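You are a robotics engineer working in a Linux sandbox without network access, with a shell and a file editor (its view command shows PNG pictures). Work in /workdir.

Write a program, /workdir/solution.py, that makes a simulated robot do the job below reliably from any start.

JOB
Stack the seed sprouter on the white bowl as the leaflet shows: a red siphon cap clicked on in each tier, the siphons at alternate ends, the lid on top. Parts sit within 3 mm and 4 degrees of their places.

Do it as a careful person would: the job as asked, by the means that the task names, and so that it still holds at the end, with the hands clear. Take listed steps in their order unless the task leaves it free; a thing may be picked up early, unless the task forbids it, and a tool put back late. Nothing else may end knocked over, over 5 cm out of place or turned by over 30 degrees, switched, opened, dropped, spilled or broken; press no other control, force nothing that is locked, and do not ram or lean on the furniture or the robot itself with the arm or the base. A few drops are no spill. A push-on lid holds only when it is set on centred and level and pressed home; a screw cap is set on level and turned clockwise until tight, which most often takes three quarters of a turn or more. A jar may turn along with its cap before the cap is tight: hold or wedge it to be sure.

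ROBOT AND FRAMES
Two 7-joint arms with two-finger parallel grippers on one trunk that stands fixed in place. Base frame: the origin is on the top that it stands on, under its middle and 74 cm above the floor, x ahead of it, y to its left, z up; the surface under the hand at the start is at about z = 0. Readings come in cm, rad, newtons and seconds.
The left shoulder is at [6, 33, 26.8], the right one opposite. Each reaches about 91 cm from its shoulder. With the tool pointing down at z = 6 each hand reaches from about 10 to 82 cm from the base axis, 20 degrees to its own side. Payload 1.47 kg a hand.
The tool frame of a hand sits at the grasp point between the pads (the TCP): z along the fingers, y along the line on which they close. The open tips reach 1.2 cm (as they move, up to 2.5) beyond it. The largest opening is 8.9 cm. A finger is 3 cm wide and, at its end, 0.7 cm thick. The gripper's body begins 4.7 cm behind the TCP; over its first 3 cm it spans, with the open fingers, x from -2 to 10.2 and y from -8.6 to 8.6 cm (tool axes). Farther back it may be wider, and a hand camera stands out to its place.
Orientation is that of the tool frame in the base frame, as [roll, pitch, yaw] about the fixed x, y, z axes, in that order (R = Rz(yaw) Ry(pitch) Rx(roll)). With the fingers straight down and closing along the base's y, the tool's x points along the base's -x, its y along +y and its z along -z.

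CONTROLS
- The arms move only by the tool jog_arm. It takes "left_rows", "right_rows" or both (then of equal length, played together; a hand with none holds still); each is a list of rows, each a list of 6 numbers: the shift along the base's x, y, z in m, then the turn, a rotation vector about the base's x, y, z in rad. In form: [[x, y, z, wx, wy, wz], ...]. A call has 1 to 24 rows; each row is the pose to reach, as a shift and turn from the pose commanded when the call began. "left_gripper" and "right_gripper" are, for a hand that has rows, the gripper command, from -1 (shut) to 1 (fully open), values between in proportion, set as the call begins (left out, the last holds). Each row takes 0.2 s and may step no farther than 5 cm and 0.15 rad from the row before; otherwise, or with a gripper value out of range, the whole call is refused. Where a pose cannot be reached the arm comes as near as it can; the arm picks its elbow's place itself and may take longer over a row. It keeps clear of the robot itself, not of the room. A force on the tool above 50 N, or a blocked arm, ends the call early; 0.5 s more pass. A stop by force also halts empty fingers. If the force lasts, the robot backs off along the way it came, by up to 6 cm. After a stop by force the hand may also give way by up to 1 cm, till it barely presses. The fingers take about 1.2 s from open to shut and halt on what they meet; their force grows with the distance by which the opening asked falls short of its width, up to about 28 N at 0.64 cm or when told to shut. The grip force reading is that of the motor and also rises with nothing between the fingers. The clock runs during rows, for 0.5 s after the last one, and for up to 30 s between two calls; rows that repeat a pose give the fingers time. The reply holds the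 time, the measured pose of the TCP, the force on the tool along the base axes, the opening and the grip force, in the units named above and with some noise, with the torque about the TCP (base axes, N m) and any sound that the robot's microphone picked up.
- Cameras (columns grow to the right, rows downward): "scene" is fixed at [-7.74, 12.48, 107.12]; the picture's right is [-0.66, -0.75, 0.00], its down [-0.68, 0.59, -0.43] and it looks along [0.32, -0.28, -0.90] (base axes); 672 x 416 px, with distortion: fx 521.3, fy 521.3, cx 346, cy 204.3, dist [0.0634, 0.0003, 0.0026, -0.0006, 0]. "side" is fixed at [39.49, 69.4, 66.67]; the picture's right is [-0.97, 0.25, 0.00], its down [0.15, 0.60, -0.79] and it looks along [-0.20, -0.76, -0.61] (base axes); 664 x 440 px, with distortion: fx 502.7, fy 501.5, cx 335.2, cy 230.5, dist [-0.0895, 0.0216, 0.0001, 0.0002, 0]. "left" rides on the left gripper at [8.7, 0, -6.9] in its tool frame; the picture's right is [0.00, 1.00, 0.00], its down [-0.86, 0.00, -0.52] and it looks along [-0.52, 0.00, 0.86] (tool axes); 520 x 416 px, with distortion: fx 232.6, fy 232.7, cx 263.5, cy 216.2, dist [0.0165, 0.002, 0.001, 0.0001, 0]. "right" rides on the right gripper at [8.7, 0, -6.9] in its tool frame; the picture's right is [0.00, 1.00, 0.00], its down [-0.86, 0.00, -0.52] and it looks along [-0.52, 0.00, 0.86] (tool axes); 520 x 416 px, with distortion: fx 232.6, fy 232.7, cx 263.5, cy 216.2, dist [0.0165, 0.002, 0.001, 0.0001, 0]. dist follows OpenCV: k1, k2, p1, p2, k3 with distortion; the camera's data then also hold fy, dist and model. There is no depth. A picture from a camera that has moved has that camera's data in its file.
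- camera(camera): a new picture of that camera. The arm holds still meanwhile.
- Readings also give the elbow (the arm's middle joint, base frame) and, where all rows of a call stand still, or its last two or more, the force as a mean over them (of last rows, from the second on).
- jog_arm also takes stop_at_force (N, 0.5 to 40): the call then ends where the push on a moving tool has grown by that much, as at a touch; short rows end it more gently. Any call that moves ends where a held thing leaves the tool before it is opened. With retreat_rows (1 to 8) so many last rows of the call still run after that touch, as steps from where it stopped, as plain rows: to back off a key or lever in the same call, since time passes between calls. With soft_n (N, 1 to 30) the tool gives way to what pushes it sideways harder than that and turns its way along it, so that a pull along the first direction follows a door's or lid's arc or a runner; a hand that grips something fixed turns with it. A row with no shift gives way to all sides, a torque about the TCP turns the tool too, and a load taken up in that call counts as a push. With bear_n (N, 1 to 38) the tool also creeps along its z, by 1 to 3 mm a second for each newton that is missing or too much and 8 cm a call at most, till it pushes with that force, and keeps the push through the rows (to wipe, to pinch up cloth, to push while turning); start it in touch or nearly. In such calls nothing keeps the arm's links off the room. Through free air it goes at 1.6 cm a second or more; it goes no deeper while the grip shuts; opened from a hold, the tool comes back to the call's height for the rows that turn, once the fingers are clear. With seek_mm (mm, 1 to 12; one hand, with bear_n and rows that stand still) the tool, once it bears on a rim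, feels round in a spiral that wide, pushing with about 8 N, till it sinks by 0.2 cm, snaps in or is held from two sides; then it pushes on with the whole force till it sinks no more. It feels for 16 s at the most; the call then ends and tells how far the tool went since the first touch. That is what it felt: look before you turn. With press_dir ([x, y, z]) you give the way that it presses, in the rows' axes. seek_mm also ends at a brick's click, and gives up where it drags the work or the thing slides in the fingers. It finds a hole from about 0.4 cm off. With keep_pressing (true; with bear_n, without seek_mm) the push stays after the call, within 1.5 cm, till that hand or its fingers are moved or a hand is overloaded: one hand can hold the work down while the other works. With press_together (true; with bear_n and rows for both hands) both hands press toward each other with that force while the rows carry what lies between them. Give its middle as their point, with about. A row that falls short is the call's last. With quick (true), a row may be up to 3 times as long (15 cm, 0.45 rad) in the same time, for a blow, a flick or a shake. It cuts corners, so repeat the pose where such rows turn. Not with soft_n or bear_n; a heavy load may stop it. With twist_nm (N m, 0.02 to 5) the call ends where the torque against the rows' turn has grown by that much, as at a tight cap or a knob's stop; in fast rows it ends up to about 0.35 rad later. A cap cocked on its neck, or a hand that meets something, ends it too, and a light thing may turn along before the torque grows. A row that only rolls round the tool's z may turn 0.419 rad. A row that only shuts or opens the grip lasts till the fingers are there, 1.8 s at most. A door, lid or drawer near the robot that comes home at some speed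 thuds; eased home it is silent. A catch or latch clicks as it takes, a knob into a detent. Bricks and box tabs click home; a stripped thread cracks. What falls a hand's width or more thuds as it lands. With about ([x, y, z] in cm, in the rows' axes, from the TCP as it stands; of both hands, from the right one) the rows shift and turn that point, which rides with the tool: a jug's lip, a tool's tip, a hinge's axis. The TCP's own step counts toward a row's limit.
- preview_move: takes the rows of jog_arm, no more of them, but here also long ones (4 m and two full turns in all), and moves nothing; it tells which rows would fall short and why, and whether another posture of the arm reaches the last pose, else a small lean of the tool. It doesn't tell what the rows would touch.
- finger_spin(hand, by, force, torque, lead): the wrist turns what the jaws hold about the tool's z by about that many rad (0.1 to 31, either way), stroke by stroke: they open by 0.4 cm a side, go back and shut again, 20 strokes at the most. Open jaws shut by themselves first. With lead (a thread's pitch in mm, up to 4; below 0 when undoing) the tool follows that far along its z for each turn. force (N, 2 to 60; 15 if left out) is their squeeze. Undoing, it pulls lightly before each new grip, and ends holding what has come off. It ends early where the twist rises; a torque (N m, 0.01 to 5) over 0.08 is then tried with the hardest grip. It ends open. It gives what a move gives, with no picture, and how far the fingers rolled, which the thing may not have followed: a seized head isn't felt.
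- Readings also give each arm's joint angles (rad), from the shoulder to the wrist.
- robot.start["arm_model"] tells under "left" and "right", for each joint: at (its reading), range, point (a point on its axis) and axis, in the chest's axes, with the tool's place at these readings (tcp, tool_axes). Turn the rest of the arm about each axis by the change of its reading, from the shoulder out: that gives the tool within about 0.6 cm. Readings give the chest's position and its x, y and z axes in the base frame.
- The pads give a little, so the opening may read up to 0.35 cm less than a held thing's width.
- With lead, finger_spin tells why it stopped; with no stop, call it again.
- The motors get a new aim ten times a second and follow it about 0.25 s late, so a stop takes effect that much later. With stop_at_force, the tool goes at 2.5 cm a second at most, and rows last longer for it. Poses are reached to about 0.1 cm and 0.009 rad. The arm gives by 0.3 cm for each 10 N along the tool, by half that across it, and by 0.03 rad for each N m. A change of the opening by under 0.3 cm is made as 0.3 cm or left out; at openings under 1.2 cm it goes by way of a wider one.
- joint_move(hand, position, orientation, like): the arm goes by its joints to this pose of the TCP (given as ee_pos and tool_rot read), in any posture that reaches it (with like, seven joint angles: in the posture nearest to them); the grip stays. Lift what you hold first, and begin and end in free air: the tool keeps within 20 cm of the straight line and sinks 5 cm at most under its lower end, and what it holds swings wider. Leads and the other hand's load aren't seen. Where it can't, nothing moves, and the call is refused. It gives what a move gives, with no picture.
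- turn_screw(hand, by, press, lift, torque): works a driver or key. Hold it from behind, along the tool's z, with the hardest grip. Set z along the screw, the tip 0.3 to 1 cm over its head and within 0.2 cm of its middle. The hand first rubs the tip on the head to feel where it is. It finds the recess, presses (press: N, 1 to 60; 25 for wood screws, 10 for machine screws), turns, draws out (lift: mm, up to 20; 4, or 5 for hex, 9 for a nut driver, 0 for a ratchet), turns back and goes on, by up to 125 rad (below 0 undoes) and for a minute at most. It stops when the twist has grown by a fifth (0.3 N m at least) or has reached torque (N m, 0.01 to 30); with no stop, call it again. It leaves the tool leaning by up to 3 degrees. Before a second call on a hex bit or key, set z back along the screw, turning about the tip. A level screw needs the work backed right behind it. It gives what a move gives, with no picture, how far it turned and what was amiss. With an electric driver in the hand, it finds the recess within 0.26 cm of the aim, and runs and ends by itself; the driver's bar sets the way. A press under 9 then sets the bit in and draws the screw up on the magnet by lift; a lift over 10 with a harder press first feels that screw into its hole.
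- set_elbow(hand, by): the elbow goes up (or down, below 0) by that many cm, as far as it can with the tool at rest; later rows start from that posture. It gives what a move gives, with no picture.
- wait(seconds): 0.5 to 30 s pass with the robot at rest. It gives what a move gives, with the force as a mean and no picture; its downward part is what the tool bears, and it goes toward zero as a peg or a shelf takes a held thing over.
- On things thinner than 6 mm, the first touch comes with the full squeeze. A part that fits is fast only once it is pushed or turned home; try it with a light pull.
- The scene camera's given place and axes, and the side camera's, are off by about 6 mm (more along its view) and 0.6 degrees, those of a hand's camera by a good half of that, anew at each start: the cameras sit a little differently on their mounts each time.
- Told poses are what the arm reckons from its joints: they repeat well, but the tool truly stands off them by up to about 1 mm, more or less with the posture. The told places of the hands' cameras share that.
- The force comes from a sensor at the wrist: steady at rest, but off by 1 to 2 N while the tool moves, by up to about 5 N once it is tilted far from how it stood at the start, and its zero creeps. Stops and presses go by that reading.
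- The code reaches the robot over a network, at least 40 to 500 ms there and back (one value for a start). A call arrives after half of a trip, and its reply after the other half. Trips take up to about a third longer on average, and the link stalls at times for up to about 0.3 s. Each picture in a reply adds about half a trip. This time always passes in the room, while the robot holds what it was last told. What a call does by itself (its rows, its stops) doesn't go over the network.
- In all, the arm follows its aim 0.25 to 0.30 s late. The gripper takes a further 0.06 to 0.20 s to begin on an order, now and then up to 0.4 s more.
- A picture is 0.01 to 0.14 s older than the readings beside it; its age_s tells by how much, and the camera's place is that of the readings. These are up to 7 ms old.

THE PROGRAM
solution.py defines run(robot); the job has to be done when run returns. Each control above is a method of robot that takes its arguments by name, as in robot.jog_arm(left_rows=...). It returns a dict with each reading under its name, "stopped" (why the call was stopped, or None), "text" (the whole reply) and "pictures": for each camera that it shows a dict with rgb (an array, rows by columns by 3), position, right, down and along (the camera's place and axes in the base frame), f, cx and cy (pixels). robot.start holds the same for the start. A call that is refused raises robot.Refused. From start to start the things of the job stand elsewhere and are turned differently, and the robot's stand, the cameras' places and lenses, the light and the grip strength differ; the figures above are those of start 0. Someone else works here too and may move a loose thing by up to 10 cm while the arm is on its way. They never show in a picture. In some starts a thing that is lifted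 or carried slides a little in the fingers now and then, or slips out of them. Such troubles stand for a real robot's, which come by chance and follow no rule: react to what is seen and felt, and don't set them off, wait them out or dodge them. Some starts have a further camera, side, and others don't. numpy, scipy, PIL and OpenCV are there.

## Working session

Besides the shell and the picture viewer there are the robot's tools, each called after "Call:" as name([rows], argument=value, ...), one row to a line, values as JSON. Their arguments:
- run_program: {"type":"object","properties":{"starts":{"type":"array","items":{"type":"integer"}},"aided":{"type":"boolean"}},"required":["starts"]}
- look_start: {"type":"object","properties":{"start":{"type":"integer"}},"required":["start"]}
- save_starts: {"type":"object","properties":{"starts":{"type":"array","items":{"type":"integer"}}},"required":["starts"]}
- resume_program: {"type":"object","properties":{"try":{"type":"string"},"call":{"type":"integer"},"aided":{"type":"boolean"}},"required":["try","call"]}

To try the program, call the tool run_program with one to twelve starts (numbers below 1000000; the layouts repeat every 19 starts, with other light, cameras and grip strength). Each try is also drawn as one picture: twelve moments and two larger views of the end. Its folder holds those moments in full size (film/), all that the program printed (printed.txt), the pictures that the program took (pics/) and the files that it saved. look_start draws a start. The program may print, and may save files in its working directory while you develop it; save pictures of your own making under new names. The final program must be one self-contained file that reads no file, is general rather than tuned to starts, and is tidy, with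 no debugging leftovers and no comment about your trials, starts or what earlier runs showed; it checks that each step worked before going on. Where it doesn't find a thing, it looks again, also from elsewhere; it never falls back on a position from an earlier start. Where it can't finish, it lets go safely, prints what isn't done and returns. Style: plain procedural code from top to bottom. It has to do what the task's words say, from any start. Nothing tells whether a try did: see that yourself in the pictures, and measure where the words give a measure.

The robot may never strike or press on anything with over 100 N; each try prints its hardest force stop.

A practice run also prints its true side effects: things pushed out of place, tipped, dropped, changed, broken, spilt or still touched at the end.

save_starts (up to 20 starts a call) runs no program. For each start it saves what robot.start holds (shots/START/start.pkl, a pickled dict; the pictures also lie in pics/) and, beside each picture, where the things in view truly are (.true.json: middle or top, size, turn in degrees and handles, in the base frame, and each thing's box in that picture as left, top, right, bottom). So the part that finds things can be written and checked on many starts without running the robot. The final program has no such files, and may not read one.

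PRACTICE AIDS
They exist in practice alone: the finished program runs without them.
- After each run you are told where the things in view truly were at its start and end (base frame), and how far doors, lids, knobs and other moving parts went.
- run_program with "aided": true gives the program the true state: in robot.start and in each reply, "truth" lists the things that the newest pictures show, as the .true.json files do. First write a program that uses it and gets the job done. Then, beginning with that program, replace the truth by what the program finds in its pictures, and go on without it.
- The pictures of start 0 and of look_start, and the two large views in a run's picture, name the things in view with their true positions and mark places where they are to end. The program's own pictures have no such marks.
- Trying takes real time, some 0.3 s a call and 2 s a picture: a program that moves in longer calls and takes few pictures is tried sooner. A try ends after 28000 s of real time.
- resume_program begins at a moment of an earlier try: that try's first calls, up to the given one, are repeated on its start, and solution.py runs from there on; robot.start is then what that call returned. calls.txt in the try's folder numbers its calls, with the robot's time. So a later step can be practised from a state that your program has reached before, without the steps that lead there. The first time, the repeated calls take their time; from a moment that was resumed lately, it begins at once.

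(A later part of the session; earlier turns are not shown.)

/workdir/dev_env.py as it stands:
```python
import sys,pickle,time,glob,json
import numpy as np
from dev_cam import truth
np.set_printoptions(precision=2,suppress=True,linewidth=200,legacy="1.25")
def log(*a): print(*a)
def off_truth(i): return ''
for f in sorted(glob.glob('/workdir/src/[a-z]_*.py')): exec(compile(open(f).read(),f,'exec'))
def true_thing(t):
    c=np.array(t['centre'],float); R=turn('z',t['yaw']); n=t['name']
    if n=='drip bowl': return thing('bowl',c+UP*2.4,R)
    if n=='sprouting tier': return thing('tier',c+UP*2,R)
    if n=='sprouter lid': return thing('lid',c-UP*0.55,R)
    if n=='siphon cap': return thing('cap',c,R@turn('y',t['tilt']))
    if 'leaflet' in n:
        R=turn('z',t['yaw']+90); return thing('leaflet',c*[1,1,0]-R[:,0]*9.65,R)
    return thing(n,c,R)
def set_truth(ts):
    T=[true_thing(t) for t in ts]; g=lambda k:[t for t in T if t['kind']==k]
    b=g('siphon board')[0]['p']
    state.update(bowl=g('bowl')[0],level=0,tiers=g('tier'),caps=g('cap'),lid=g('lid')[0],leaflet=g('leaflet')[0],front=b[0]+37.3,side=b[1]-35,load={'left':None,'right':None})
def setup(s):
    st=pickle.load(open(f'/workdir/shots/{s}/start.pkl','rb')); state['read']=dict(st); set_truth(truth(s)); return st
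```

```bash
cd /workdir && cat src/a_head.py src/b_motion.py
```

```text
"""Stack the seed sprouter on its bowl in the leaflet's order: tier, cap, tier, cap, tier, cap, lid.

Lengths are in cm, forces in N.  A thing is a dict with its kind, its place p and its axes R.
The origin of a bowl or tier is the middle of its rim, with x toward the (first) siphon; that of
the lid is the middle of its upper face; that of a cap is its middle, with z toward its shut end.
"""
import cv2
import numpy as np
from scipy.ndimage import gaussian_filter1d, map_coordinates
from scipy.optimize import least_squares
from scipy.spatial.distance import cdist
from scipy.spatial.transform import Rotation

# ---------------------------------------------------------------- the parts

HALF_LENGTH, HALF_WIDTH, CORNER = 7.5, 5.0, 1.6
WALL = 0.28
BOWL_HEIGHT = 4.8
TIER_RISE = 3.4             # from rim to rim in the stack
FOOT = 0.6                  # how far a tier or the lid reaches into the rim below it
LID_PLATE = 0.3
KNOB_RADIUS, KNOB_HEIGHT = 1.1, 2.0
CAP_RADIUS, CAP_HALF = 0.85, 1.1
SPIGOT = np.array([4.85, 0.0, -3.2])     # the cap's seat in a tier
BOARD = 0.9
LEAFLET_HALF, LEAFLET_SLOPE, LEAFLET_HEIGHT = 21.0, 13.5, 26.5
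LEAFLET_DEPTH = 19.3        # with its stand, which reaches nearly to the back wall
SHELF_DEPTH, SHELF_HEIGHT = 22.5, 72.0      # on that wall, with room to spare; its brackets slope down to the wall
COLOUR = {"bowl": "white", "tier": "green", "lid": "white", "cap": "red"}
# How far a standing thing's place (cm) and turn (rad) may be off a rough sighting.
STANDING = {"bowl": (3, 3, 0.05, 1e-3, 1e-3, 0.2), "tier": (3, 3, 0.5, 0.01, 0.01, 0.2), "lid": (3, 3, 0.7, 0.1, 0.1, 0.2)}
# The same for a held thing, along and about the tool's axes.
SLIDE = {"tier": (0.4, 0.05, 0.3, 0.01, 0.06, 0.005), "lid": (0.3, 0.1, 0.2, 0.005, 0.05, 0.05),
         "cap": (0.15, 0.04, 0.15, 0.001, 0.001, 0.001)}
OPEN_GAP = {"tier": 2.5, "lid": 4.2, "cap": 3.2}
HELD_GAP = {"tier": (0.12, 0.6), "lid": (1.5, 2.7), "cap": (1.3, 2.95)}
# Where to aim, off the measured seat, as long as a part does not go in.
NUDGES = ((0, 0), (0, 0), (0.14, 0.12), (-0.14, -0.12), (0.14, -0.12), (-0.14, 0.12))
DEPTH = {"bowl": BOWL_HEIGHT, "tier": TIER_RISE + FOOT, "lid": LID_PLATE + FOOT}

# ---------------------------------------------------------------- the robot

HANDS = ("right", "left")
MIRROR = {"left": -1.0, "right": 1.0}
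SHOULDER = {"left": np.array([6.0, 33.0, 26.8]), "right": np.array([6.0, -33.0, 26.8])}
LINKS = np.array([[0, 0, 0], [0, 0, 0], [0, 0, 29.3], [5.25, 0, 0], [-7.75, 0, 34.25], [0, 0, 0], [-7.6, 0, 9.7]])
JOINT_MIN = np.array([-3.05, -1.4, -1.6, 0.45, -2.1, 0.0, -3.05])
JOINT_MAX = np.array([3.05, 2.05, 1.6, 3.159, 2.1, 3.10, 3.05])
JOINT_SPARE = np.array([0.25, 0.35, 0.25, 0.14, 0.2, 0.15, 0.25])
SELF_ROOM = 3.6             # the robot keeps this far from its own links
# Balls that fill the right arm (the left one mirrors it): link, place in the link's frame, radius.
ARM_BALLS = np.array([
    (0, 0, 0, -28.8, 5.0), (0, 0, 0, -22, 4.8), (0, 0, 0, -17, 4.6), (0, 0, 0, -12, 4.6), (0, 0, 0, -6, 4.8),
    (0, 0, 0, 0, 5), (1, 0, 7.5, 0, 5), (1, 0, 7.5, 6, 4.6), (1, 0, 7.5, 12, 5), (1, 0, 0, 12, 5),
    (1, 0, 0, 18, 4.6), (2, 2, 0, -6, 5), (2, 2.5, 0.5, -1, 7.5), (3, 0, -7.5, 0, 4.8), (3, -7.75, -7.5, 7.75, 4.8),
    (3, -7.75, 0, 8, 4.8), (3, -7.75, 0, 14, 4.2), (4, 0, 0, -15, 4.2), (4, 0, -3, -10, 3.6), (4, 0, -7, -5, 3.4),
    (4, 0, -7, 0, 4), (5, 0, 0, 0, 4.2), (5, 0, 3, 0, 4), (5, -7.6, 0, -3, 4.6), (5, -7.6, 0, 4, 4.2)])
# The post between the arms, as balls in the base frame.
POST_BALLS = np.array([(0, 0, 0, 6), (5, 0, 9, 4.5), (0, 0, 9, 4.5), (-7, 0, 9, 4.5)]
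                      + [(-0.255 * (z - 10), 0, z, 3) for z in range(14, 75, 4)])
CAMERA_PLACE = np.array([8.66, 0.0, -6.88])         # in the tool frame
CAMERA_SLANT = 31.1
CAMERA_ALONG = np.array([-np.sin(np.radians(CAMERA_SLANT)), 0.0, np.cos(np.radians(CAMERA_SLANT))])
CAMERA_DOWN = np.cross(CAMERA_ALONG, [0.0, 1.0, 0.0])
MOUNT_DOUBT = np.array([0.25, 0.25, 0.5, 0.005, 0.005, 0.005])
ARM_DOUBT = 0.04            # how far the tool may stand off its told place
LOOKOUT = np.array([0.0, -0.95, 0.0, 2.42, 0.2, 1.42, 0.0])
PARKED = np.array([0.0, -0.7, 0.0, 1.7, 0.0, 2.0, 0.0])
BLUR = 0.25                 # pixels
WIDE = 8.9
PAD_HALF = 1.5
LEANS = (-40, -30, -15, 0, 15, 30, 45, 50, 60)      # of the tool, in degrees, at which it can work on the table
DETOUR = 15.0               # the cost of a grip with which a thing has to be set down and taken again
SAFE_HEIGHT = 5.6           # over all that lies loose on the table
LOW_HEIGHT = 3.3            # over the loose caps; a cap is carried no higher than it has to be
UP = np.array([0.0, 0.0, 1.0])

# What the program knows: the newest readings, the cameras' corrections and the things on the table.
state = {}


def turn(axis, degrees):
    return Rotation.from_euler(axis, degrees, degrees=True).as_matrix()


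def unit(v):
    return v / np.maximum(np.linalg.norm(v, axis=-1, keepdims=True), 1e-9)


def heading_of(v):
    return np.degrees(np.arctan2(v[1], v[0]))


def yaw_of(R):
    return heading_of(R[:, 0])


def tilt_of(R):
    return np.degrees(np.arccos(np.clip(R[2, 2], -1, 1)))


def angle_between(A, B):
    return np.degrees(Rotation.from_matrix(A @ B.T).magnitude())


def wrap(degrees):
    return (degrees + 180) % 360 - 180


def thing(kind, p, R):
    return {"kind": kind, "p": np.array(p, float), "R": np.array(R, float)}


def tool_axes(yaw, lean=0.0):
    """Fingers down, camera toward yaw; a lean above 0 raises the camera's side."""
    return turn("z", yaw) @ turn("y", -lean) @ np.diag([1.0, -1.0, -1.0])


def tip_reach(gap):
    """How far the finger tips stand beyond the TCP at this opening."""
    return np.sqrt(5.5 ** 2 - (gap / 2 - 0.9) ** 2) - 3.0


def other(hand):
    return "left" if hand == "right" else "right"


# ---------------------------------------------------------------- kinematics

def forward(hand, q):
    """For many sets of joint angles: TCP, tool axes, and each link's origin and axes."""
    q = np.atleast_2d(q)
    R = np.tile(np.eye(3), (len(q), 1, 1))
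    p = np.tile(SHOULDER[hand], (len(q), 1))
    origins, frames = [], []
    for i in range(7):
        p = p + R @ LINKS[i]
        angle = q[:, i:i + 1] * (1.0 if i % 2 else MIRROR[hand])
        c, s = np.cos(angle), np.sin(angle)
        x, y, z = R[:, :, 0], R[:, :, 1], R[:, :, 2]
        R = np.stack([c * x - s * z, y, s * x + c * z] if i % 2 else [c * x + s * y, c * y - s * x, z], -1)
        origins.append(p)
        frames.append(R)
    return p + 15.0 * R[:, :, 2], R * [-1, -1, 1], np.stack(origins, 1), np.stack(frames, 1)


def inverse(hand, p, R, q, rounds):
    """Joint angles near q that reach the poses p, R, and which of them do."""
    q = np.array(q, float)
    miss = np.ones(len(q))
    for _ in range(rounds):
        todo = np.flatnonzero(miss > 5e-4)
        if not len(todo):
            break
        tcp, tool, origins, frames = forward(hand, q[todo])
        axes = np.where((np.arange(7) % 2 == 1)[:, None], frames[..., 1], MIRROR[hand] * frames[..., 2])
        error = np.hstack([(p[todo] - tcp) / 25, Rotation.from_matrix(R[todo] @ tool.transpose(0, 2, 1)).as_rotvec()])
        J = np.concatenate([np.cross(axes, tcp[:, None] - origins) / 25, axes], 2)
        step = (J @ np.linalg.solve(J.transpose(0, 2, 1) @ J + 1e-3 * np.eye(6), error[..., None]))[..., 0]
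        q[todo] += step * np.minimum(1, 0.5 / (np.abs(step).max(1, keepdims=True) + 1e-9))
        miss[todo] = np.abs(error).max(1)
    return q, miss < 2e-3


def first_guesses(hand, p, R):
    """Postures to begin the search from: the elbow up or to a side."""
    w = p - 24.7 * R[:, :, 2] - SHOULDER[hand]
    heading = np.arctan2(w[:, 1], w[:, 0])
    pitch = np.arctan2(R[:, 0, 2] * np.cos(heading) + R[:, 1, 2] * np.sin(heading), R[:, 2, 2]) % (2 * np.pi)
    guesses = []
    for swivel, roll in ((0, 0), (0.6, 0), (-0.6, 0), (0.7, 1.2), (-0.7, -1.2)):
        out = np.maximum(np.hypot(w[:, 0], w[:, 1]) - 7 * np.cos(roll), 5)
        d = np.clip(np.hypot(out, w[:, 2]), 16, 63)
        q2 = 1.394 - np.arctan2(w[:, 2], out) - np.arccos((29.77 ** 2 + d * d - 35.12 ** 2) / (2 * 29.77 * d))
        q4 = 3.542 - np.arccos((29.77 ** 2 + 35.12 ** 2 - d * d) / (2 * 29.77 * 35.12))
        zero = np.zeros(len(p))
        q = np.stack([MIRROR[hand] * heading - swivel, q2, zero + swivel, q4, zero + roll, pitch - q2 - q4, zero], 1)
        rest = forward(hand, q)[1].transpose(0, 2, 1) @ R
        q[:, 6] = MIRROR[hand] * np.arctan2(rest[:, 1, 0] - rest[:, 0, 1], rest[:, 0, 0] + rest[:, 1, 1])
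        guesses.append(q)
    return np.stack(guesses, 1)


# ---------------------------------------------------------------- keeping clear

def hand_balls(gap):
    """Balls that fill a hand, in the tool frame: place, radius, and the room that each is to keep."""
    tip = tip_reach(gap)
    balls = [(0, 0, -16.5, 4.4, 0.8), (9.3, 0, -8.3, 2.0, 0.5), (6, 0, -10.7, 1.2, 0.5)]
    for s in (-1, 1):
        balls += [(0, 2 * s, -8, 3.3, 0.6), (0, 1.3 * s, -12, 3.7, 0.6), (1.5, 3.6 * s, -6, 1.6, 0.5),
                  (-1.2, 3.6 * s, -6, 1.6, 0.5), (-4.5, 0.8 * s, -9.4, 1.9, 0.4),
                  (0, s * (4 + 0.37 * gap), -4.9, 1.4, 0.4), (0, s * (gap / 2 + 1.3), tip - 4.4, 1.3, 0.3)]
        balls += [(x, s * (gap / 2 + 0.35), tip - 0.35, 0.36, 0.1) for x in (-1.15, -0.4, 0.4, 1.15)]
        balls += [(x, s * (gap / 2 + 0.65), tip - z, 0.66, 0.1) for x in (-0.9, 0, 0.9) for z in (1.7, 2.9)]
    return np.array(balls)


def outline(inset=0.0, per_side=0):
    """Points round the rounded rectangle of bowl, tiers and lid."""
    points = []
    for k, (sx, sy) in enumerate(((1, 1), (-1, 1), (-1, -1), (1, -1))):
        angles = (k + np.linspace(0, 1, 7)) * np.pi / 2
        arc = (CORNER - inset) * np.stack([np.cos(angles), np.sin(angles)], 1)
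        points.append(arc + [sx * (HALF_LENGTH - CORNER), sy * (HALF_WIDTH - CORNER)])
    for k in range(4):
        points[k] = np.vstack([points[k], np.linspace(points[k][-1], points[(k + 1) % 4][0], per_side + 2)[1:-1]])
    return np.vstack(points)


def load_balls(load):
    """Balls round a held thing, whose pose is given in the tool frame."""
    if load["kind"] == "cap":
        return np.array([[*load["p"], 1.0, 0.0]])
    ring = outline(0.5, 4)[::2]
    heights = {-0.5, 0.5 - DEPTH[load["kind"]]}
    points = np.vstack([np.c_[ring, np.full(len(ring), z)] for z in heights]) @ load["R"].T + load["p"]
    return np.c_[points, np.full(len(points), 0.5), np.full(len(points), 0.3)]


def robot_balls(hand, q, gap, load=None):
    """Centres of the balls of an arm, its hand and its load; their radii, room and link numbers."""
    tcp, tool, origins, frames = forward(hand, q)
    links = ARM_BALLS[:, 0].astype(int)
    local = ARM_BALLS[:, 1:4] * [1, MIRROR[hand], 1]
    arm = origins[:, links] + np.einsum("nkij,kj->nki", frames[:, links], local)
    end = hand_balls(gap) if load is None else np.vstack([hand_balls(gap), load_balls(load)])
    centres = np.concatenate([arm, tcp[:, None] + end[:, :3] @ tool.transpose(0, 2, 1)], 1)
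    return (centres, np.r_[ARM_BALLS[:, 4], end[:, 3]], np.r_[np.full(len(links), 1.0), end[:, 4]],
            np.r_[links, np.full(len(end), 7)])


def prism_distance(across, z, bottom, top):
    along = np.maximum(z - top, bottom - z)
    return np.hypot(np.maximum(across, 0), np.maximum(along, 0)) + np.minimum(np.maximum(across, along), 0)


def across_outline(points):
    """Signed distance from the rounded rectangle, as seen from above."""
    a, b = np.abs(points[..., 0]) - HALF_LENGTH + CORNER, np.abs(points[..., 1]) - HALF_WIDTH + CORNER
    return np.hypot(np.maximum(a, 0), np.maximum(b, 0)) + np.minimum(np.maximum(a, b), 0) - CORNER


def distance_to(item, points):
    """Signed distance of points from a thing."""
    v = (points - item["p"]) @ item["R"]
    x, y, z = v[..., 0], v[..., 1], v[..., 2]
    if item["kind"] == "cap":
        return prism_distance(np.hypot(x, y) - CAP_RADIUS, z, -CAP_HALF, CAP_HALF)
    if item["kind"] == "leaflet":
        ramp = (z * LEAFLET_SLOPE - x * LEAFLET_HEIGHT) / np.hypot(LEAFLET_SLOPE, LEAFLET_HEIGHT)
        margin = np.clip(0.2 + z / 7, 0.2, 1.5)
        return np.maximum(np.maximum(ramp, z - LEAFLET_HEIGHT), np.abs(y) - LEAFLET_HALF) - margin
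    across = across_outline(v)
    if item["kind"] == "lid":
        knob = prism_distance(np.hypot(x, y) - KNOB_RADIUS, z, 0, KNOB_HEIGHT)
        return np.minimum(prism_distance(across, z, -DEPTH["lid"], 0), knob)
    if item["kind"] == "stack":
        return prism_distance(across, z, -item["p"][2], 0)
    bottom = -DEPTH[item["kind"]]
    walls = prism_distance(np.abs(across + WALL / 2) - WALL / 2, z, bottom, 0)
    return np.minimum(walls, prism_distance(across, z, bottom, bottom + 0.6))


def stack_parts():
    """The bowl and what has been stacked on it."""
    bowl = state["bowl"]
    if bowl is None:
        return []
    return [bowl] + [tier_seat(level) for level in range(state["level"])]


def solid_stack():
    """The stack as one block, which a travelling hand stays out of."""
    return [{**top, "kind": "stack"} for top in stack_parts()[-1:]]


def tier_seat(level):
    """Where the tier of this level belongs: the siphons lie at alternate ends."""
    bowl = state["bowl"]
    return thing("tier", bowl["p"] + UP * TIER_RISE * (level + 1), bowl["R"] @ turn("z", 180 * level))


def obstacles(spare=()):
    items = stack_parts() + state["tiers"] + state["caps"] + [state["lid"], state["leaflet"]]
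    return [item for item in items if item is not None and not any(item is s for s in spare)]


def ball_gaps(centres, radii, balls):
    gaps = cdist(centres.reshape(-1, 3), balls[:, :3]) - balls[:, 3]
    return gaps.min(1).reshape(centres.shape[:2]) - radii


def clearances(hand, q, gap, load, items, floor, partner=PARKED):
    """For each posture, the room to spare toward each thing in turn; below 0 it comes too near."""
    centres, radii, room, links = robot_balls(hand, q, gap, load)
    moving = links >= 1
    C, r = centres[:, moving], radii[moving] + room[moving]
    ground = np.maximum(np.where(room[moving] > 0.35, BOARD, -1.0), floor)
    front = state["front"] - C[..., 0]
    shelf = np.maximum(front - SHELF_DEPTH, 0.9 * (SHELF_HEIGHT - C[..., 2]) + 0.4 * (front - SHELF_DEPTH))
    spaces = [space - r for space in (C[..., 2] - ground, C[..., 1] - state["side"], front, shelf)]
    spaces += [distance_to(item, C) - r for item in items]
    rest, rest_radii = robot_balls(other(hand), partner, WIDE)[:2]
    spaces += [ball_gaps(C, radii[moving] + SELF_ROOM, balls) for balls in (POST_BALLS, np.c_[rest[0], rest_radii])]
    for near, far, margin in ((links <= 1, links >= 4, SELF_ROOM), ((links == 2) | (links == 3), links >= 5, 0.5),
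                              (links == 4, links == 7, 0.5)):
        gaps = np.linalg.norm(centres[:, near, None] - centres[:, None, far], axis=3)
        spaces.append((gaps - radii[near, None] - radii[far]).min(2) - margin)
    return np.stack([space.min(1) for space in spaces], 1)


def best_postures(hand, routes, gap, load, spare, floor):
    """Routes are lists of tool poses that lie a short straight move apart.

    Gives the cost of each route (inf: not to be done) and the posture at its last pose.
    """
    places = np.array([[p for p, _ in route] for route in routes])
    axes = np.array([[R for _, R in route] for route in routes])
    q = first_guesses(hand, places[:, 0], axes[:, 0])
    owner = np.repeat(np.arange(len(routes)), q.shape[1])
    q = q.reshape(-1, 7)
    cost = np.zeros(len(q))
    for k in range(places.shape[1]):
        q, good = inverse(hand, places[owner, k], axes[owner, k], q, 12 if k else 25)
        if k == 0:
            q = np.where(np.arange(7) % 2 == 0, (q + np.pi) % (2 * np.pi) - np.pi, q)
        good &= ((q > JOINT_MIN + JOINT_SPARE) & (q < JOINT_MAX - JOINT_SPARE)).all(1)
        good &= np.linalg.norm((forward(hand, q)[2][:, 5] - SHOULDER[hand])[:, :2], axis=1) > 9
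        q, owner, cost = q[good], owner[good], cost[good]
        if not len(q):
            break
        room = clearances(hand, q, gap, load, obstacles(spare), floor).min(1)
        awkward = (np.maximum(np.abs(q) - [1.6, 9, 0, 2.9, 0, 9, 2.3], 0) @ [4, 0, 0.6, 3, 0.4, 0, 1]
                   + np.maximum([0, 0, 0, 0.9, 0, 0.35, 0] - np.abs(q), 0) @ [0, 0, 0, 4, 0, 3, 0])
        cost += (awkward + 1.5 * np.maximum(1 - room, 0)) / places.shape[1]
        q, owner, cost = q[room > 0], owner[room > 0], cost[room > 0]
    cost += (0.15 if state["load"][hand] is None else 0.5) * np.abs(q - joints(hand)).max(1, initial=0)
    for posture in state["unreached"][hand]:
        cost += 3.0 * (np.abs(q - posture).max(1, initial=0) < 0.25)
    costs, postures = np.full(len(routes), np.inf), np.zeros((len(routes), 7))
    for i in np.argsort(-cost):
        costs[owner[i]], postures[owner[i]] = cost[i], q[i]
    return costs, postures


def choose(hand, options, gap, load=None, spare=(), floor=-0.5):
    """The cheapest of these options (each has a cost and a route) that the hand can do, with its posture, or None."""
    options = sorted(options, key=lambda option: option["cost"])
    best = None
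    for k in range(0, len(options), 24):
        batch = options[k:k + 24]
        if best and batch[0]["cost"] + 0.4 > best["cost"]:
            break
        costs, postures = best_postures(hand, [option["route"] for option in batch], gap, load, spare, floor)
        for option, cost, posture in zip(batch, costs + [option["cost"] for option in batch], postures):
            if cost < (best["cost"] if best else np.inf):
                best = {**option, "cost": cost, "hand": hand, "posture": posture}
    return best


def cheapest(plans):
    return min((plan for plan in plans if plan), key=lambda plan: plan["cost"], default=None)


def lowest(p, R, gap, load=None):
    """The height of the lowest point of a hand and its load."""
    balls = hand_balls(gap) if load is None else np.vstack([hand_balls(gap), load_balls(load)])
    return (p[2] + balls[:, :3] @ R[2] - balls[:, 3] - balls[:, 4]).min()


def travel_height(load):
    return LOW_HEIGHT if load is not None and load["kind"] == "cap" else SAFE_HEIGHT


def hover_over(p, R, gap, load, height=SAFE_HEIGHT):
    """The pose straight over this one from which the hand may travel."""
    return p + UP * max(3.0, height + 0.8 - lowest(p, R, gap, load)), R


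def line_between(a, b):
    return np.linspace(a, b, int(np.abs(b - a)[:6].max() / 0.06 + np.abs(b - a)[6] / 0.15) + 3)


def simple_paths(hand, start, goal):
    """Paths to try first: straight, round a corner (some joints move first, or last), or with the hand higher."""
    paths = [[goal]]
    for first in ([1], [1, 3, 5], [0, 2, 4, 6], [0, 2, 3, 4, 5, 6]):
        via = np.where(np.isin(np.arange(7), first), goal, start)
        if forward(hand, via)[1][0, 2, 2] < -0.75:
            paths.append([via, goal])
    tcp, tool = forward(hand, np.array([start, goal]))[:2]
    for rise in (4, 8, 14):
        (a, b), good = inverse(hand, tcp + UP * rise, tool, np.array([start, goal]), 20)
        if good.all() and (np.array([a, b]) > JOINT_MIN).all() and (np.array([a, b]) < JOINT_MAX).all():
            paths += [[a, goal], [b, goal], [a, b, goal]]
    return paths


def arched_paths(hand, start, goal):
    """Paths on which the tool goes in a flat arch, over or round what is in its way."""
    tcp = forward(hand, np.array([start, goal]))[0]
    bulges = np.array([(x, 0, z) for x in (0, -7, -14, 7) for z in (1.5, 4, 7, 11, 16)])
    paths = []
    for count in (1, 2, 3, 5):
        share = np.arange(1, count + 1)[:, None] / (count + 1)
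        line = np.tile(start + share * (goal - start), (len(bulges), 1))
        places = tcp[0] + share * (tcp[1] - tcp[0]) + bulges[:, None] * np.minimum(1.5 * np.sin(np.pi * share), 1)
        vias, good = inverse(hand, places.reshape(-1, 3), forward(hand, line)[1], line, 20)
        good &= ((vias > JOINT_MIN + JOINT_SPARE) & (vias < JOINT_MAX - JOINT_SPARE)).all(1)
        paths += [[*path, goal] for path in vias.reshape(-1, count, 7)[good.reshape(-1, count).all(1)]]
    return paths


def loftiness(hand, postures):
    """How high and how long a path carries a thing."""
    return sum((forward(hand, np.linspace(a, b, 7))[0][:, 2] ** 2).mean() * (1 + np.abs(b - a).max())
               for a, b in zip(postures, postures[1:]))


def find_path(hand, goal, gap, load):
    """Postures to pass through on the way to goal, or None.  A load is carried by a short, low way."""
    start = joints(hand)
    scene = (gap, load, obstacles() + solid_stack(), travel_height(load), joints(other(hand)))
    least = np.minimum(clearances(hand, np.array([start, goal]), *scene).min(0) - 0.05, 0)

    def free(a, b):
        line = line_between(a, b)
        line = np.linspace(a, b, 2 * len(line) - 1)
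        ends = np.minimum(np.arange(len(line)), np.arange(len(line))[::-1])
        return (clearances(hand, line, *scene) > least + np.minimum(0.05 * ends, 0.4)[:, None]).all()

    paths = simple_paths(hand, start, goal)
    if load is not None:
        paths = sorted(paths + arched_paths(hand, start, goal), key=lambda path: loftiness(hand, [start] + path))
    for path in paths:
        if all(free(a, b) for a, b in zip([start] + path, path)):
            return path
    # Else grow random branches from both ends till they meet.
    tool = forward(hand, np.array([start, goal]))[1]
    random = np.random.default_rng(1)
    trees = [[[start]], [[goal]]]
    for k in range(400):
        grow, meet = trees[k % 2], trees[1 - k % 2]
        base = grow[random.integers(len(grow))]
        via = base[-1] + random.uniform(0, 0.6) * (meet[0][0] - base[-1]) + random.normal(0, 0.35, 7)
        via = np.clip(via, JOINT_MIN + JOINT_SPARE, JOINT_MAX - JOINT_SPARE)
        _, axes, origins, _ = forward(hand, via)
        if origins[0, :, 2].max() < 78 and axes[0, 2, 2] < max(-0.75, *tool[:, 2, 2]) and free(base[-1], via):
            grow.append(base + [via])
            near = min(meet, key=lambda branch: np.abs(branch[-1] - via).sum() + len(branch))
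            if free(via, near[-1]):
                path = grow[-1] + near[::-1]
                return (path[::-1] if k % 2 else path)[1:]
    return None


# ---------------------------------------------------------------- moving

def call(control, **arguments):
    """Use a control; keep its readings and what was heard."""
    reply = getattr(state["robot"], control)(**arguments)
    state["read"].update(reply)
    state["heard"] += str(reply.get("heard", ""))
    return reply


def joints(hand):
    return np.array(state["read"][hand + "_joint angles"], float)


def opening(hand):
    return state["read"][hand + "_finger_gap"]


def force(hand):
    return np.array(state["read"][hand + "_contact_force"], float)


def pose(hand):
    read = state["read"]
    return np.array(read[hand + "_ee_pos"], float), Rotation.from_euler("xyz", read[hand + "_tool_rot"]).as_matrix()


def set_gap(hand, gap):
    command = float(np.clip(2 * gap / WIDE - 1, -1, 1))
    for _ in range(2):
        if gap == 0 or abs(opening(hand) - gap) > 0.3:
            call("jog_arm", **{hand + "_rows": [[0.0] * 6], hand + "_gripper": command})
        if gap == 0 and state["read"][hand + "_grasp_force"] > 10:
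            break


def jog(hand, p, R=None, pace=2.5, **options):
    """A straight move to a pose, at pace cm a row; tells why it stopped, if it did."""
    p0, R0 = pose(hand)
    shift = (p - p0) / 100
    rotation = np.zeros(3) if R is None else Rotation.from_matrix(R @ R0.T).as_rotvec()
    count = int(np.clip(np.ceil(max(np.linalg.norm(p - p0) / pace, np.linalg.norm(rotation) / 0.1)), 1, 24))
    rows = [(np.r_[shift, rotation] * (k + 1) / count).tolist() for k in range(count)]
    return call("jog_arm", **{hand + "_rows": rows}, **options)["stopped"]


def settle(hand, p, R):
    """Go to a near pose as exactly as the arm can."""
    for _ in range(3):
        now, axes = pose(hand)
        if np.linalg.norm(now - p) < 0.04 and angle_between(axes, R) < 0.3:
            break
        if jog(hand, p, R, pace=1.5):
            return False
    return np.linalg.norm(pose(hand)[0] - p) < 0.3


def lower(hand, p, R, touch=3.5):
    """Go down to a pose, the last of it slowly, and stop at a touch; gives how far short the hand stays."""
    stopped = None
    if pose(hand)[0][2] - p[2] > 1.7:
        stopped = jog(hand, p + UP * 1.2, R, pace=0.35, stop_at_force=touch + 1)
    if not stopped:
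        stopped = jog(hand, p, R, pace=0.12, stop_at_force=touch)
    log("   lowered", pose(hand)[0] - p, force(hand), bool(stopped))
    return pose(hand)[0][2] - p[2]


def rise(hand, by, pace=1.5):
    return jog(hand, pose(hand)[0] + UP * by, pace=pace)


def come_clear(hand):
    """Go straight up till the hand and its load are clear of all things."""
    for _ in range(8):
        gap, load = opening(hand), state["load"][hand]
        missing = travel_height(load) + 0.2 - lowest(*pose(hand), gap, load)
        centres, radii, _, links = robot_balls(hand, joints(hand), gap, load)
        if missing < 0 and all((distance_to(block, centres) - radii)[0, links == 7].min() > 0.7 for block in solid_stack()):
            break
        rise(hand, max(missing + 0.6, 2.0), pace=1.2)


def joint_line(hand, line):
    """Go along a line of postures.  In a long move the arm may swing its elbow, so those by the wall are kept short."""
    tcp, tool = forward(hand, line)[:2]
    centres, radii = robot_balls(hand, line, WIDE)[:2]
    straight = np.linalg.norm(tcp - np.linspace(tcp[0], tcp[-1], len(tcp)), axis=1).max() < 10
    straight &= min(tcp[0, 2], tcp[-1, 2]) - tcp[:, 2].min() < 3
    short = len(line) <= 8
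    if short or (straight and (centres[..., 1] - radii).min() > state["side"] + 6):
        try:
            return not call("joint_move", hand=hand, position=tcp[-1].tolist(), like=line[-1].tolist(),
                            orientation=Rotation.from_matrix(tool[-1]).as_euler("xyz").tolist())["stopped"]
        except state["robot"].Refused:
            log("REFUSED", hand, joints(hand), line[-1])
            if short:
                return not jog(hand, tcp[-1], tool[-1], pace=1.5) and np.linalg.norm(pose(hand)[0] - tcp[-1]) < 0.6
    half = len(line) // 2
    return joint_line(hand, line[:half + 1]) and joint_line(hand, line[half:])


def go_to(hand, goal):
    """Take the hand, and what it holds, to a posture through free air."""
    if np.abs(joints(hand) - goal).max() < 0.03:
        return True
    come_clear(hand)
    path = find_path(hand, goal, opening(hand), state["load"][hand])
    log("NO PATH", hand, joints(hand), goal) if path is None else None
    done = path is not None and all(joint_line(hand, line_between(joints(hand), q)) for q in path)
    log("OFF POSTURE", hand, goal, joints(hand)) if done and np.abs(joints(hand) - goal).max() > 0.3 else None
    return done


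def travel(plan):
    """Park the other arm and go to a plan's posture."""
    idle = other(plan["hand"])
    if np.abs(joints(idle) - PARKED).max() > 0.2 and not (go_to(idle, LOOKOUT) and go_to(idle, PARKED)):
        return False
    if go_to(plan["hand"], plan["posture"]):
        return True
    state["unreached"][plan["hand"]].append(plan["posture"])
    return False
```

```bash
cd /workdir && (timeout 500 python dev_plan.py 0 1 2 3 4 5 6 7 8 9 > /tmp/plan_a.txt 2>&1 &  timeout 500 python dev_plan.py 10 11 12 13 14 15 16 17 18 > /tmp/plan_b.txt 2>&1 ; wait); tail -n 30 /tmp/plan_a.txt | cut -c1-200; tail -n 30 /tmp/plan_b.txt | cut -c1-200
```

```text
0 Tl1.1(2,1 z11 L18) | C0:Sr[-30>-30]2.6(1,1 z7 L13) Dl1.2(2,1 z14 L22) | Tl0.5(1,2 z14 L27) | C90:Sl[-40>50]3.6(1,3 z11 L16) Dl0.5(3,1 z17 L22) | Tl0.3(1,1 z17 L38) | C90:Lr[-30>-30e]12.7(1,1 z8 L16)
1 Tr0.7(1,1 z11 L16) | C90:Lr[0>0]7.8(1,1 z7 L13) Sl[50>-40]3.7(2,2 z8 L21) Dl0.4(2,1 z14 L18) | Tl0.6(1,2 z14 L32) | C0:Dl0.3(1,1 z17 L26) | Tl0.8(1,2 z17 L37) | C90:Sl[50>-40]3.9(1,2 z8 L15) Dl0.4(2
2 Tr0.2(1,1 z11 L22) | C90:Sr[-40>50]3.0(2,2 z8 L12) Dr0.6(2,1 z14 L17) | Tr0.3(1,2 z14 L30) | C90:Lr[-15>-15]8.6(1,1 z7 L16) Sl[50>-40]3.8(2,1 z8 L3) Dl0.4(2,1 z17 L23) | Tl0.2(1,1 z17 L30) | C180:Ll
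3 Tr0.9(1,1 z11 L18) | C90:Lr[0>0]8.4(1,1 z7 L12) Sr[60>-30]2.5(2,2 z16 L36) Dr0.6(1,1 z14 L17) | Tr0.1(1,1 z14 L28) | C0:Dl1.1(1,1 z17 L29) | Tl0.1(1,1 z17 L37) | C90:Sr[-40>50]5.4(1,2 z9 L29) Dr0.8(
4 Tr0.3(1,1 z11 L21) | C90:Sr[-30>60]3.4(1,2 z8 L16) Dr0.5(2,1 z14 L23) | Tr0.2(1,1 z14 L23) | C90:Sr[-30>60]3.2(2,2 z8 L12) Dr0.5(2,1 z17 L20) | Tl1.1(1,2 z17 L43) | C180:Ll[-30>60]10.4(1,2 z8 L22) S
5 Tr0.4(1,1 z11 L27) | C0:Dr0.3(1,1 z14 L24) | Tr0.2(1,1 z14 L16) | C90:Sr[-40>50]4.0(3,2 z8 L20) Dr0.5(2,1 z17 L19) | Tl1.5(1,2 z17 L39) | C90:Sl[-30>60]4.2(2,3 z8 L29) Dl0.7(2,1 z21 L21) | Lidr0.9(1
6 Tr0.4(1,1 z11 L28) | C90:Sr[-30>60]2.7(2,2 z8 L30) Dr0.6(2,1 z14 L19) | Tr0.3(1,1 z14 L22) | C90:Sr[-30>60]2.7(2,2 z8 L30) Dr0.6(2,1 z17 L20) | Tr0.2(1,1 z17 L33) | C90:Sr[-30>60]3.5(1,2 z9 L31) Dr0
7 Tr0.5(1,1 z11 L17) | C90:Lr[0>0]8.3(2,1 z7 L12) Sr[60>-30]2.7(2,2 z8 L7) Dr0.4(1,1 z14 L17) | Tr0.3(1,2 z14 L28) | C0:Dl1.3(1,1 z17 L26) | Tl0.8(1,1 z17 L31) | C90:Sr[-30>60]4.3(1,2 z8 L25) Dr0.5(2,
8 Tr0.4(2,1 z11 L14) | C90:Lr[0>0]7.9(1,1 z7 L12) Sr[60>-30]3.0(3,2 z8 L17) Dr0.4(1,1 z14 L22) | Tr0.6(1,1 z14 L19) | C0:Dl1.1(2,1 z17 L30) | Tl1.2(1,1 z17 L41) | C90:Sl[60>-30]4.9(2,3 z9 L30) Dl0.4(2
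9 Tr0.4(1,1 z11 L28) | C90:Sr[-40>50]3.1(2,2 z9 L17) Dr0.4(2,1 z14 L23) | Tr0.6(1,1 z14 L24) | C90:Sr[-30>60]2.8(2,2 z8 L19) Dr0.6(2,1 z17 L20) | Tr0.7(1,1 z19 L37) | C90:Ll[-15>-15]10.3(2,1 z7 L25) S
tier 30 [13.93 17.32 17.32 19.09] [27.89 33.1  38.42 42.86] [1. 1. 2. 2.]
capR 34 [ 7.91  8.31  9.68 16.03] [16.83 25.18 29.79 35.82] [2. 2. 3. 4.]
cap 30 [17.32 20.72 20.72 20.72] [22.68 24.53 26.28 30.34] [1. 1. 2. 2.]
lid 10 [26.72 26.72 26.73 26.86] [44.17 47.16 47.9  50.33] [1. 1. 2. 2.]
10 Tr0.3(1,1 z11 L11) | C0:Dl1.3(2,1 z14 L22) | Tr1.1(2,1 z14 L15) | C90:Lr[-30>-30]9.1(2,1 z8 L16) Sr[-30>60]3.0(3,2 z8 L28) Dr0.6(2,1 z17 L19) | Tr0.3(1,1 z18 L31) | C90:Lr[-40>-40e]13.7(2,1 z9 L23)
11 Tr0.5(2,1 z11 L16) | C90:Lr[0>0]7.0(1,1 z7 L10) Sr[-30>60]2.1(2,2 z8 L16) Dr0.6(2,1 z14 L17) | Tr0.3(1,1 z14 L27) | C0:Dl1.2(2,1 z17 L25) | Tl0.2(1,2 z17 L42) | C90:Lr[-30>-30]11.7(1,1 z8 L26) Sr[6
12 Tr0.3(1,1 z11 L26) | C0:Dl1.1(1,1 z14 L23) | Tl0.3(1,2 z14 L28) | C0:Dl0.3(1,1 z17 L30) | Tl0.2(1,1 z17 L30) | C121:Ll[-15>-15e]11.7(1,1 z7 L20) Ll[30>-1]7.4(2,1 z7 L4) Sl[-40>50]3.5(2,2 z8 L16) Dl
13 Tr0.9(1,1 z11 L21) | C0:Dr0.7(1,1 z14 L22) | Tr0.7(1,1 z14 L21) | C90:Lr[0>0]7.6(1,1 z7 L14) Sl[-30>60]2.7(2,1 z8 L4) Dl0.5(3,1 z17 L21) | Tl0.2(1,1 z17 L37) | C90:Sl[-30>60]3.7(2,3 z8 L26) Dl0.5(3
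14 Tr0.4(1,1 z11 L29) | C90:Sr[-30>60]2.8(2,2 z9 L17) Dr0.8(2,1 z14 L21) | Tr0.4(1,1 z15 L26) | C0:Dl1.5(3,1 z17 L26) | Tl0.4(1,1 z17 L33) | C90:Sr[-30>60]3.9(1,2 z10 L25) Dr0.8(2,1 z21 L25) | Lidr0.5
15 Tr0.6(1,1 z11 L16) | C90:Sr[60>-30]2.6(2,2 z8 L19) Dr0.3(1,1 z14 L18) | Tr0.2(1,2 z14 L33) | C90:Ll[0>0]8.3(2,1 z7 L12) Sr[60>-30]2.9(2,2 z8 L7) Dr0.3(1,1 z17 L19) | Tl1.9(1,2 z17 L42) | C90:Ll[15>
16 Tr0.9(1,1 z11 L17) | C90:Lr[-15>-15]8.8(1,1 z7 L14) Sr[-40>50]2.6(2,2 z8 L7) Dr0.6(2,1 z14 L18) | Tr0.3(1,1 z14 L28) | C0:Dl1.3(1,1 z17 L30) | Tl0.3(1,2 z17 L38) | C90:Sr[-30>60]4.2(1,2 z8 L31) Dr0
17 Tr0.8(1,1 z11 L17) | C90:Lr[0>0]7.6(1,1 z7 L13) Sr[-30>60]2.6(2,2 z8 L6) Dr0.7(2,2 z14 L25) | Tr0.3(1,2 z14 L34) | C0:Dl1.2(2,1 z17 L28) | Tl0.6(1,2 z17 L45) | C90:Ll[-30>-30]11.3(1,1 z8 L24) Sr[-3
18 Tr0.3(1,1 z11 L13) | C90:Sl[-30>60]5.1(1,2 z14 L51) Dl0.6(2,1 z14 L25) | Tr1.3(3,1 z15 L27) | C0:Dl2.1(2,1 z18 L34) | Tl0.9(1,1 z17 L35) | C90:Lr[-30>-30]10.7(1,1 z8 L21) Sr[60>-30]2.0(2,3 z12 L32)
tier 27 [14.05 17.32 17.32 18.03] [27.74 33.86 39.33 45.44] [1.  1.5 2.  2. ]
capR 31 [ 7.8   8.03 10.25 14.46] [15.9  24.26 30.87 50.56] [2. 2. 2. 3.]
cap 27 [17.32 20.72 20.72 20.72] [23.09 24.97 28.66 33.72] [1. 2. 2. 2.]
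lid 9 [26.72 26.72 26.91 27.31] [41.05 44.42 46.3  46.46] [1. 1. 1. 1.]
```

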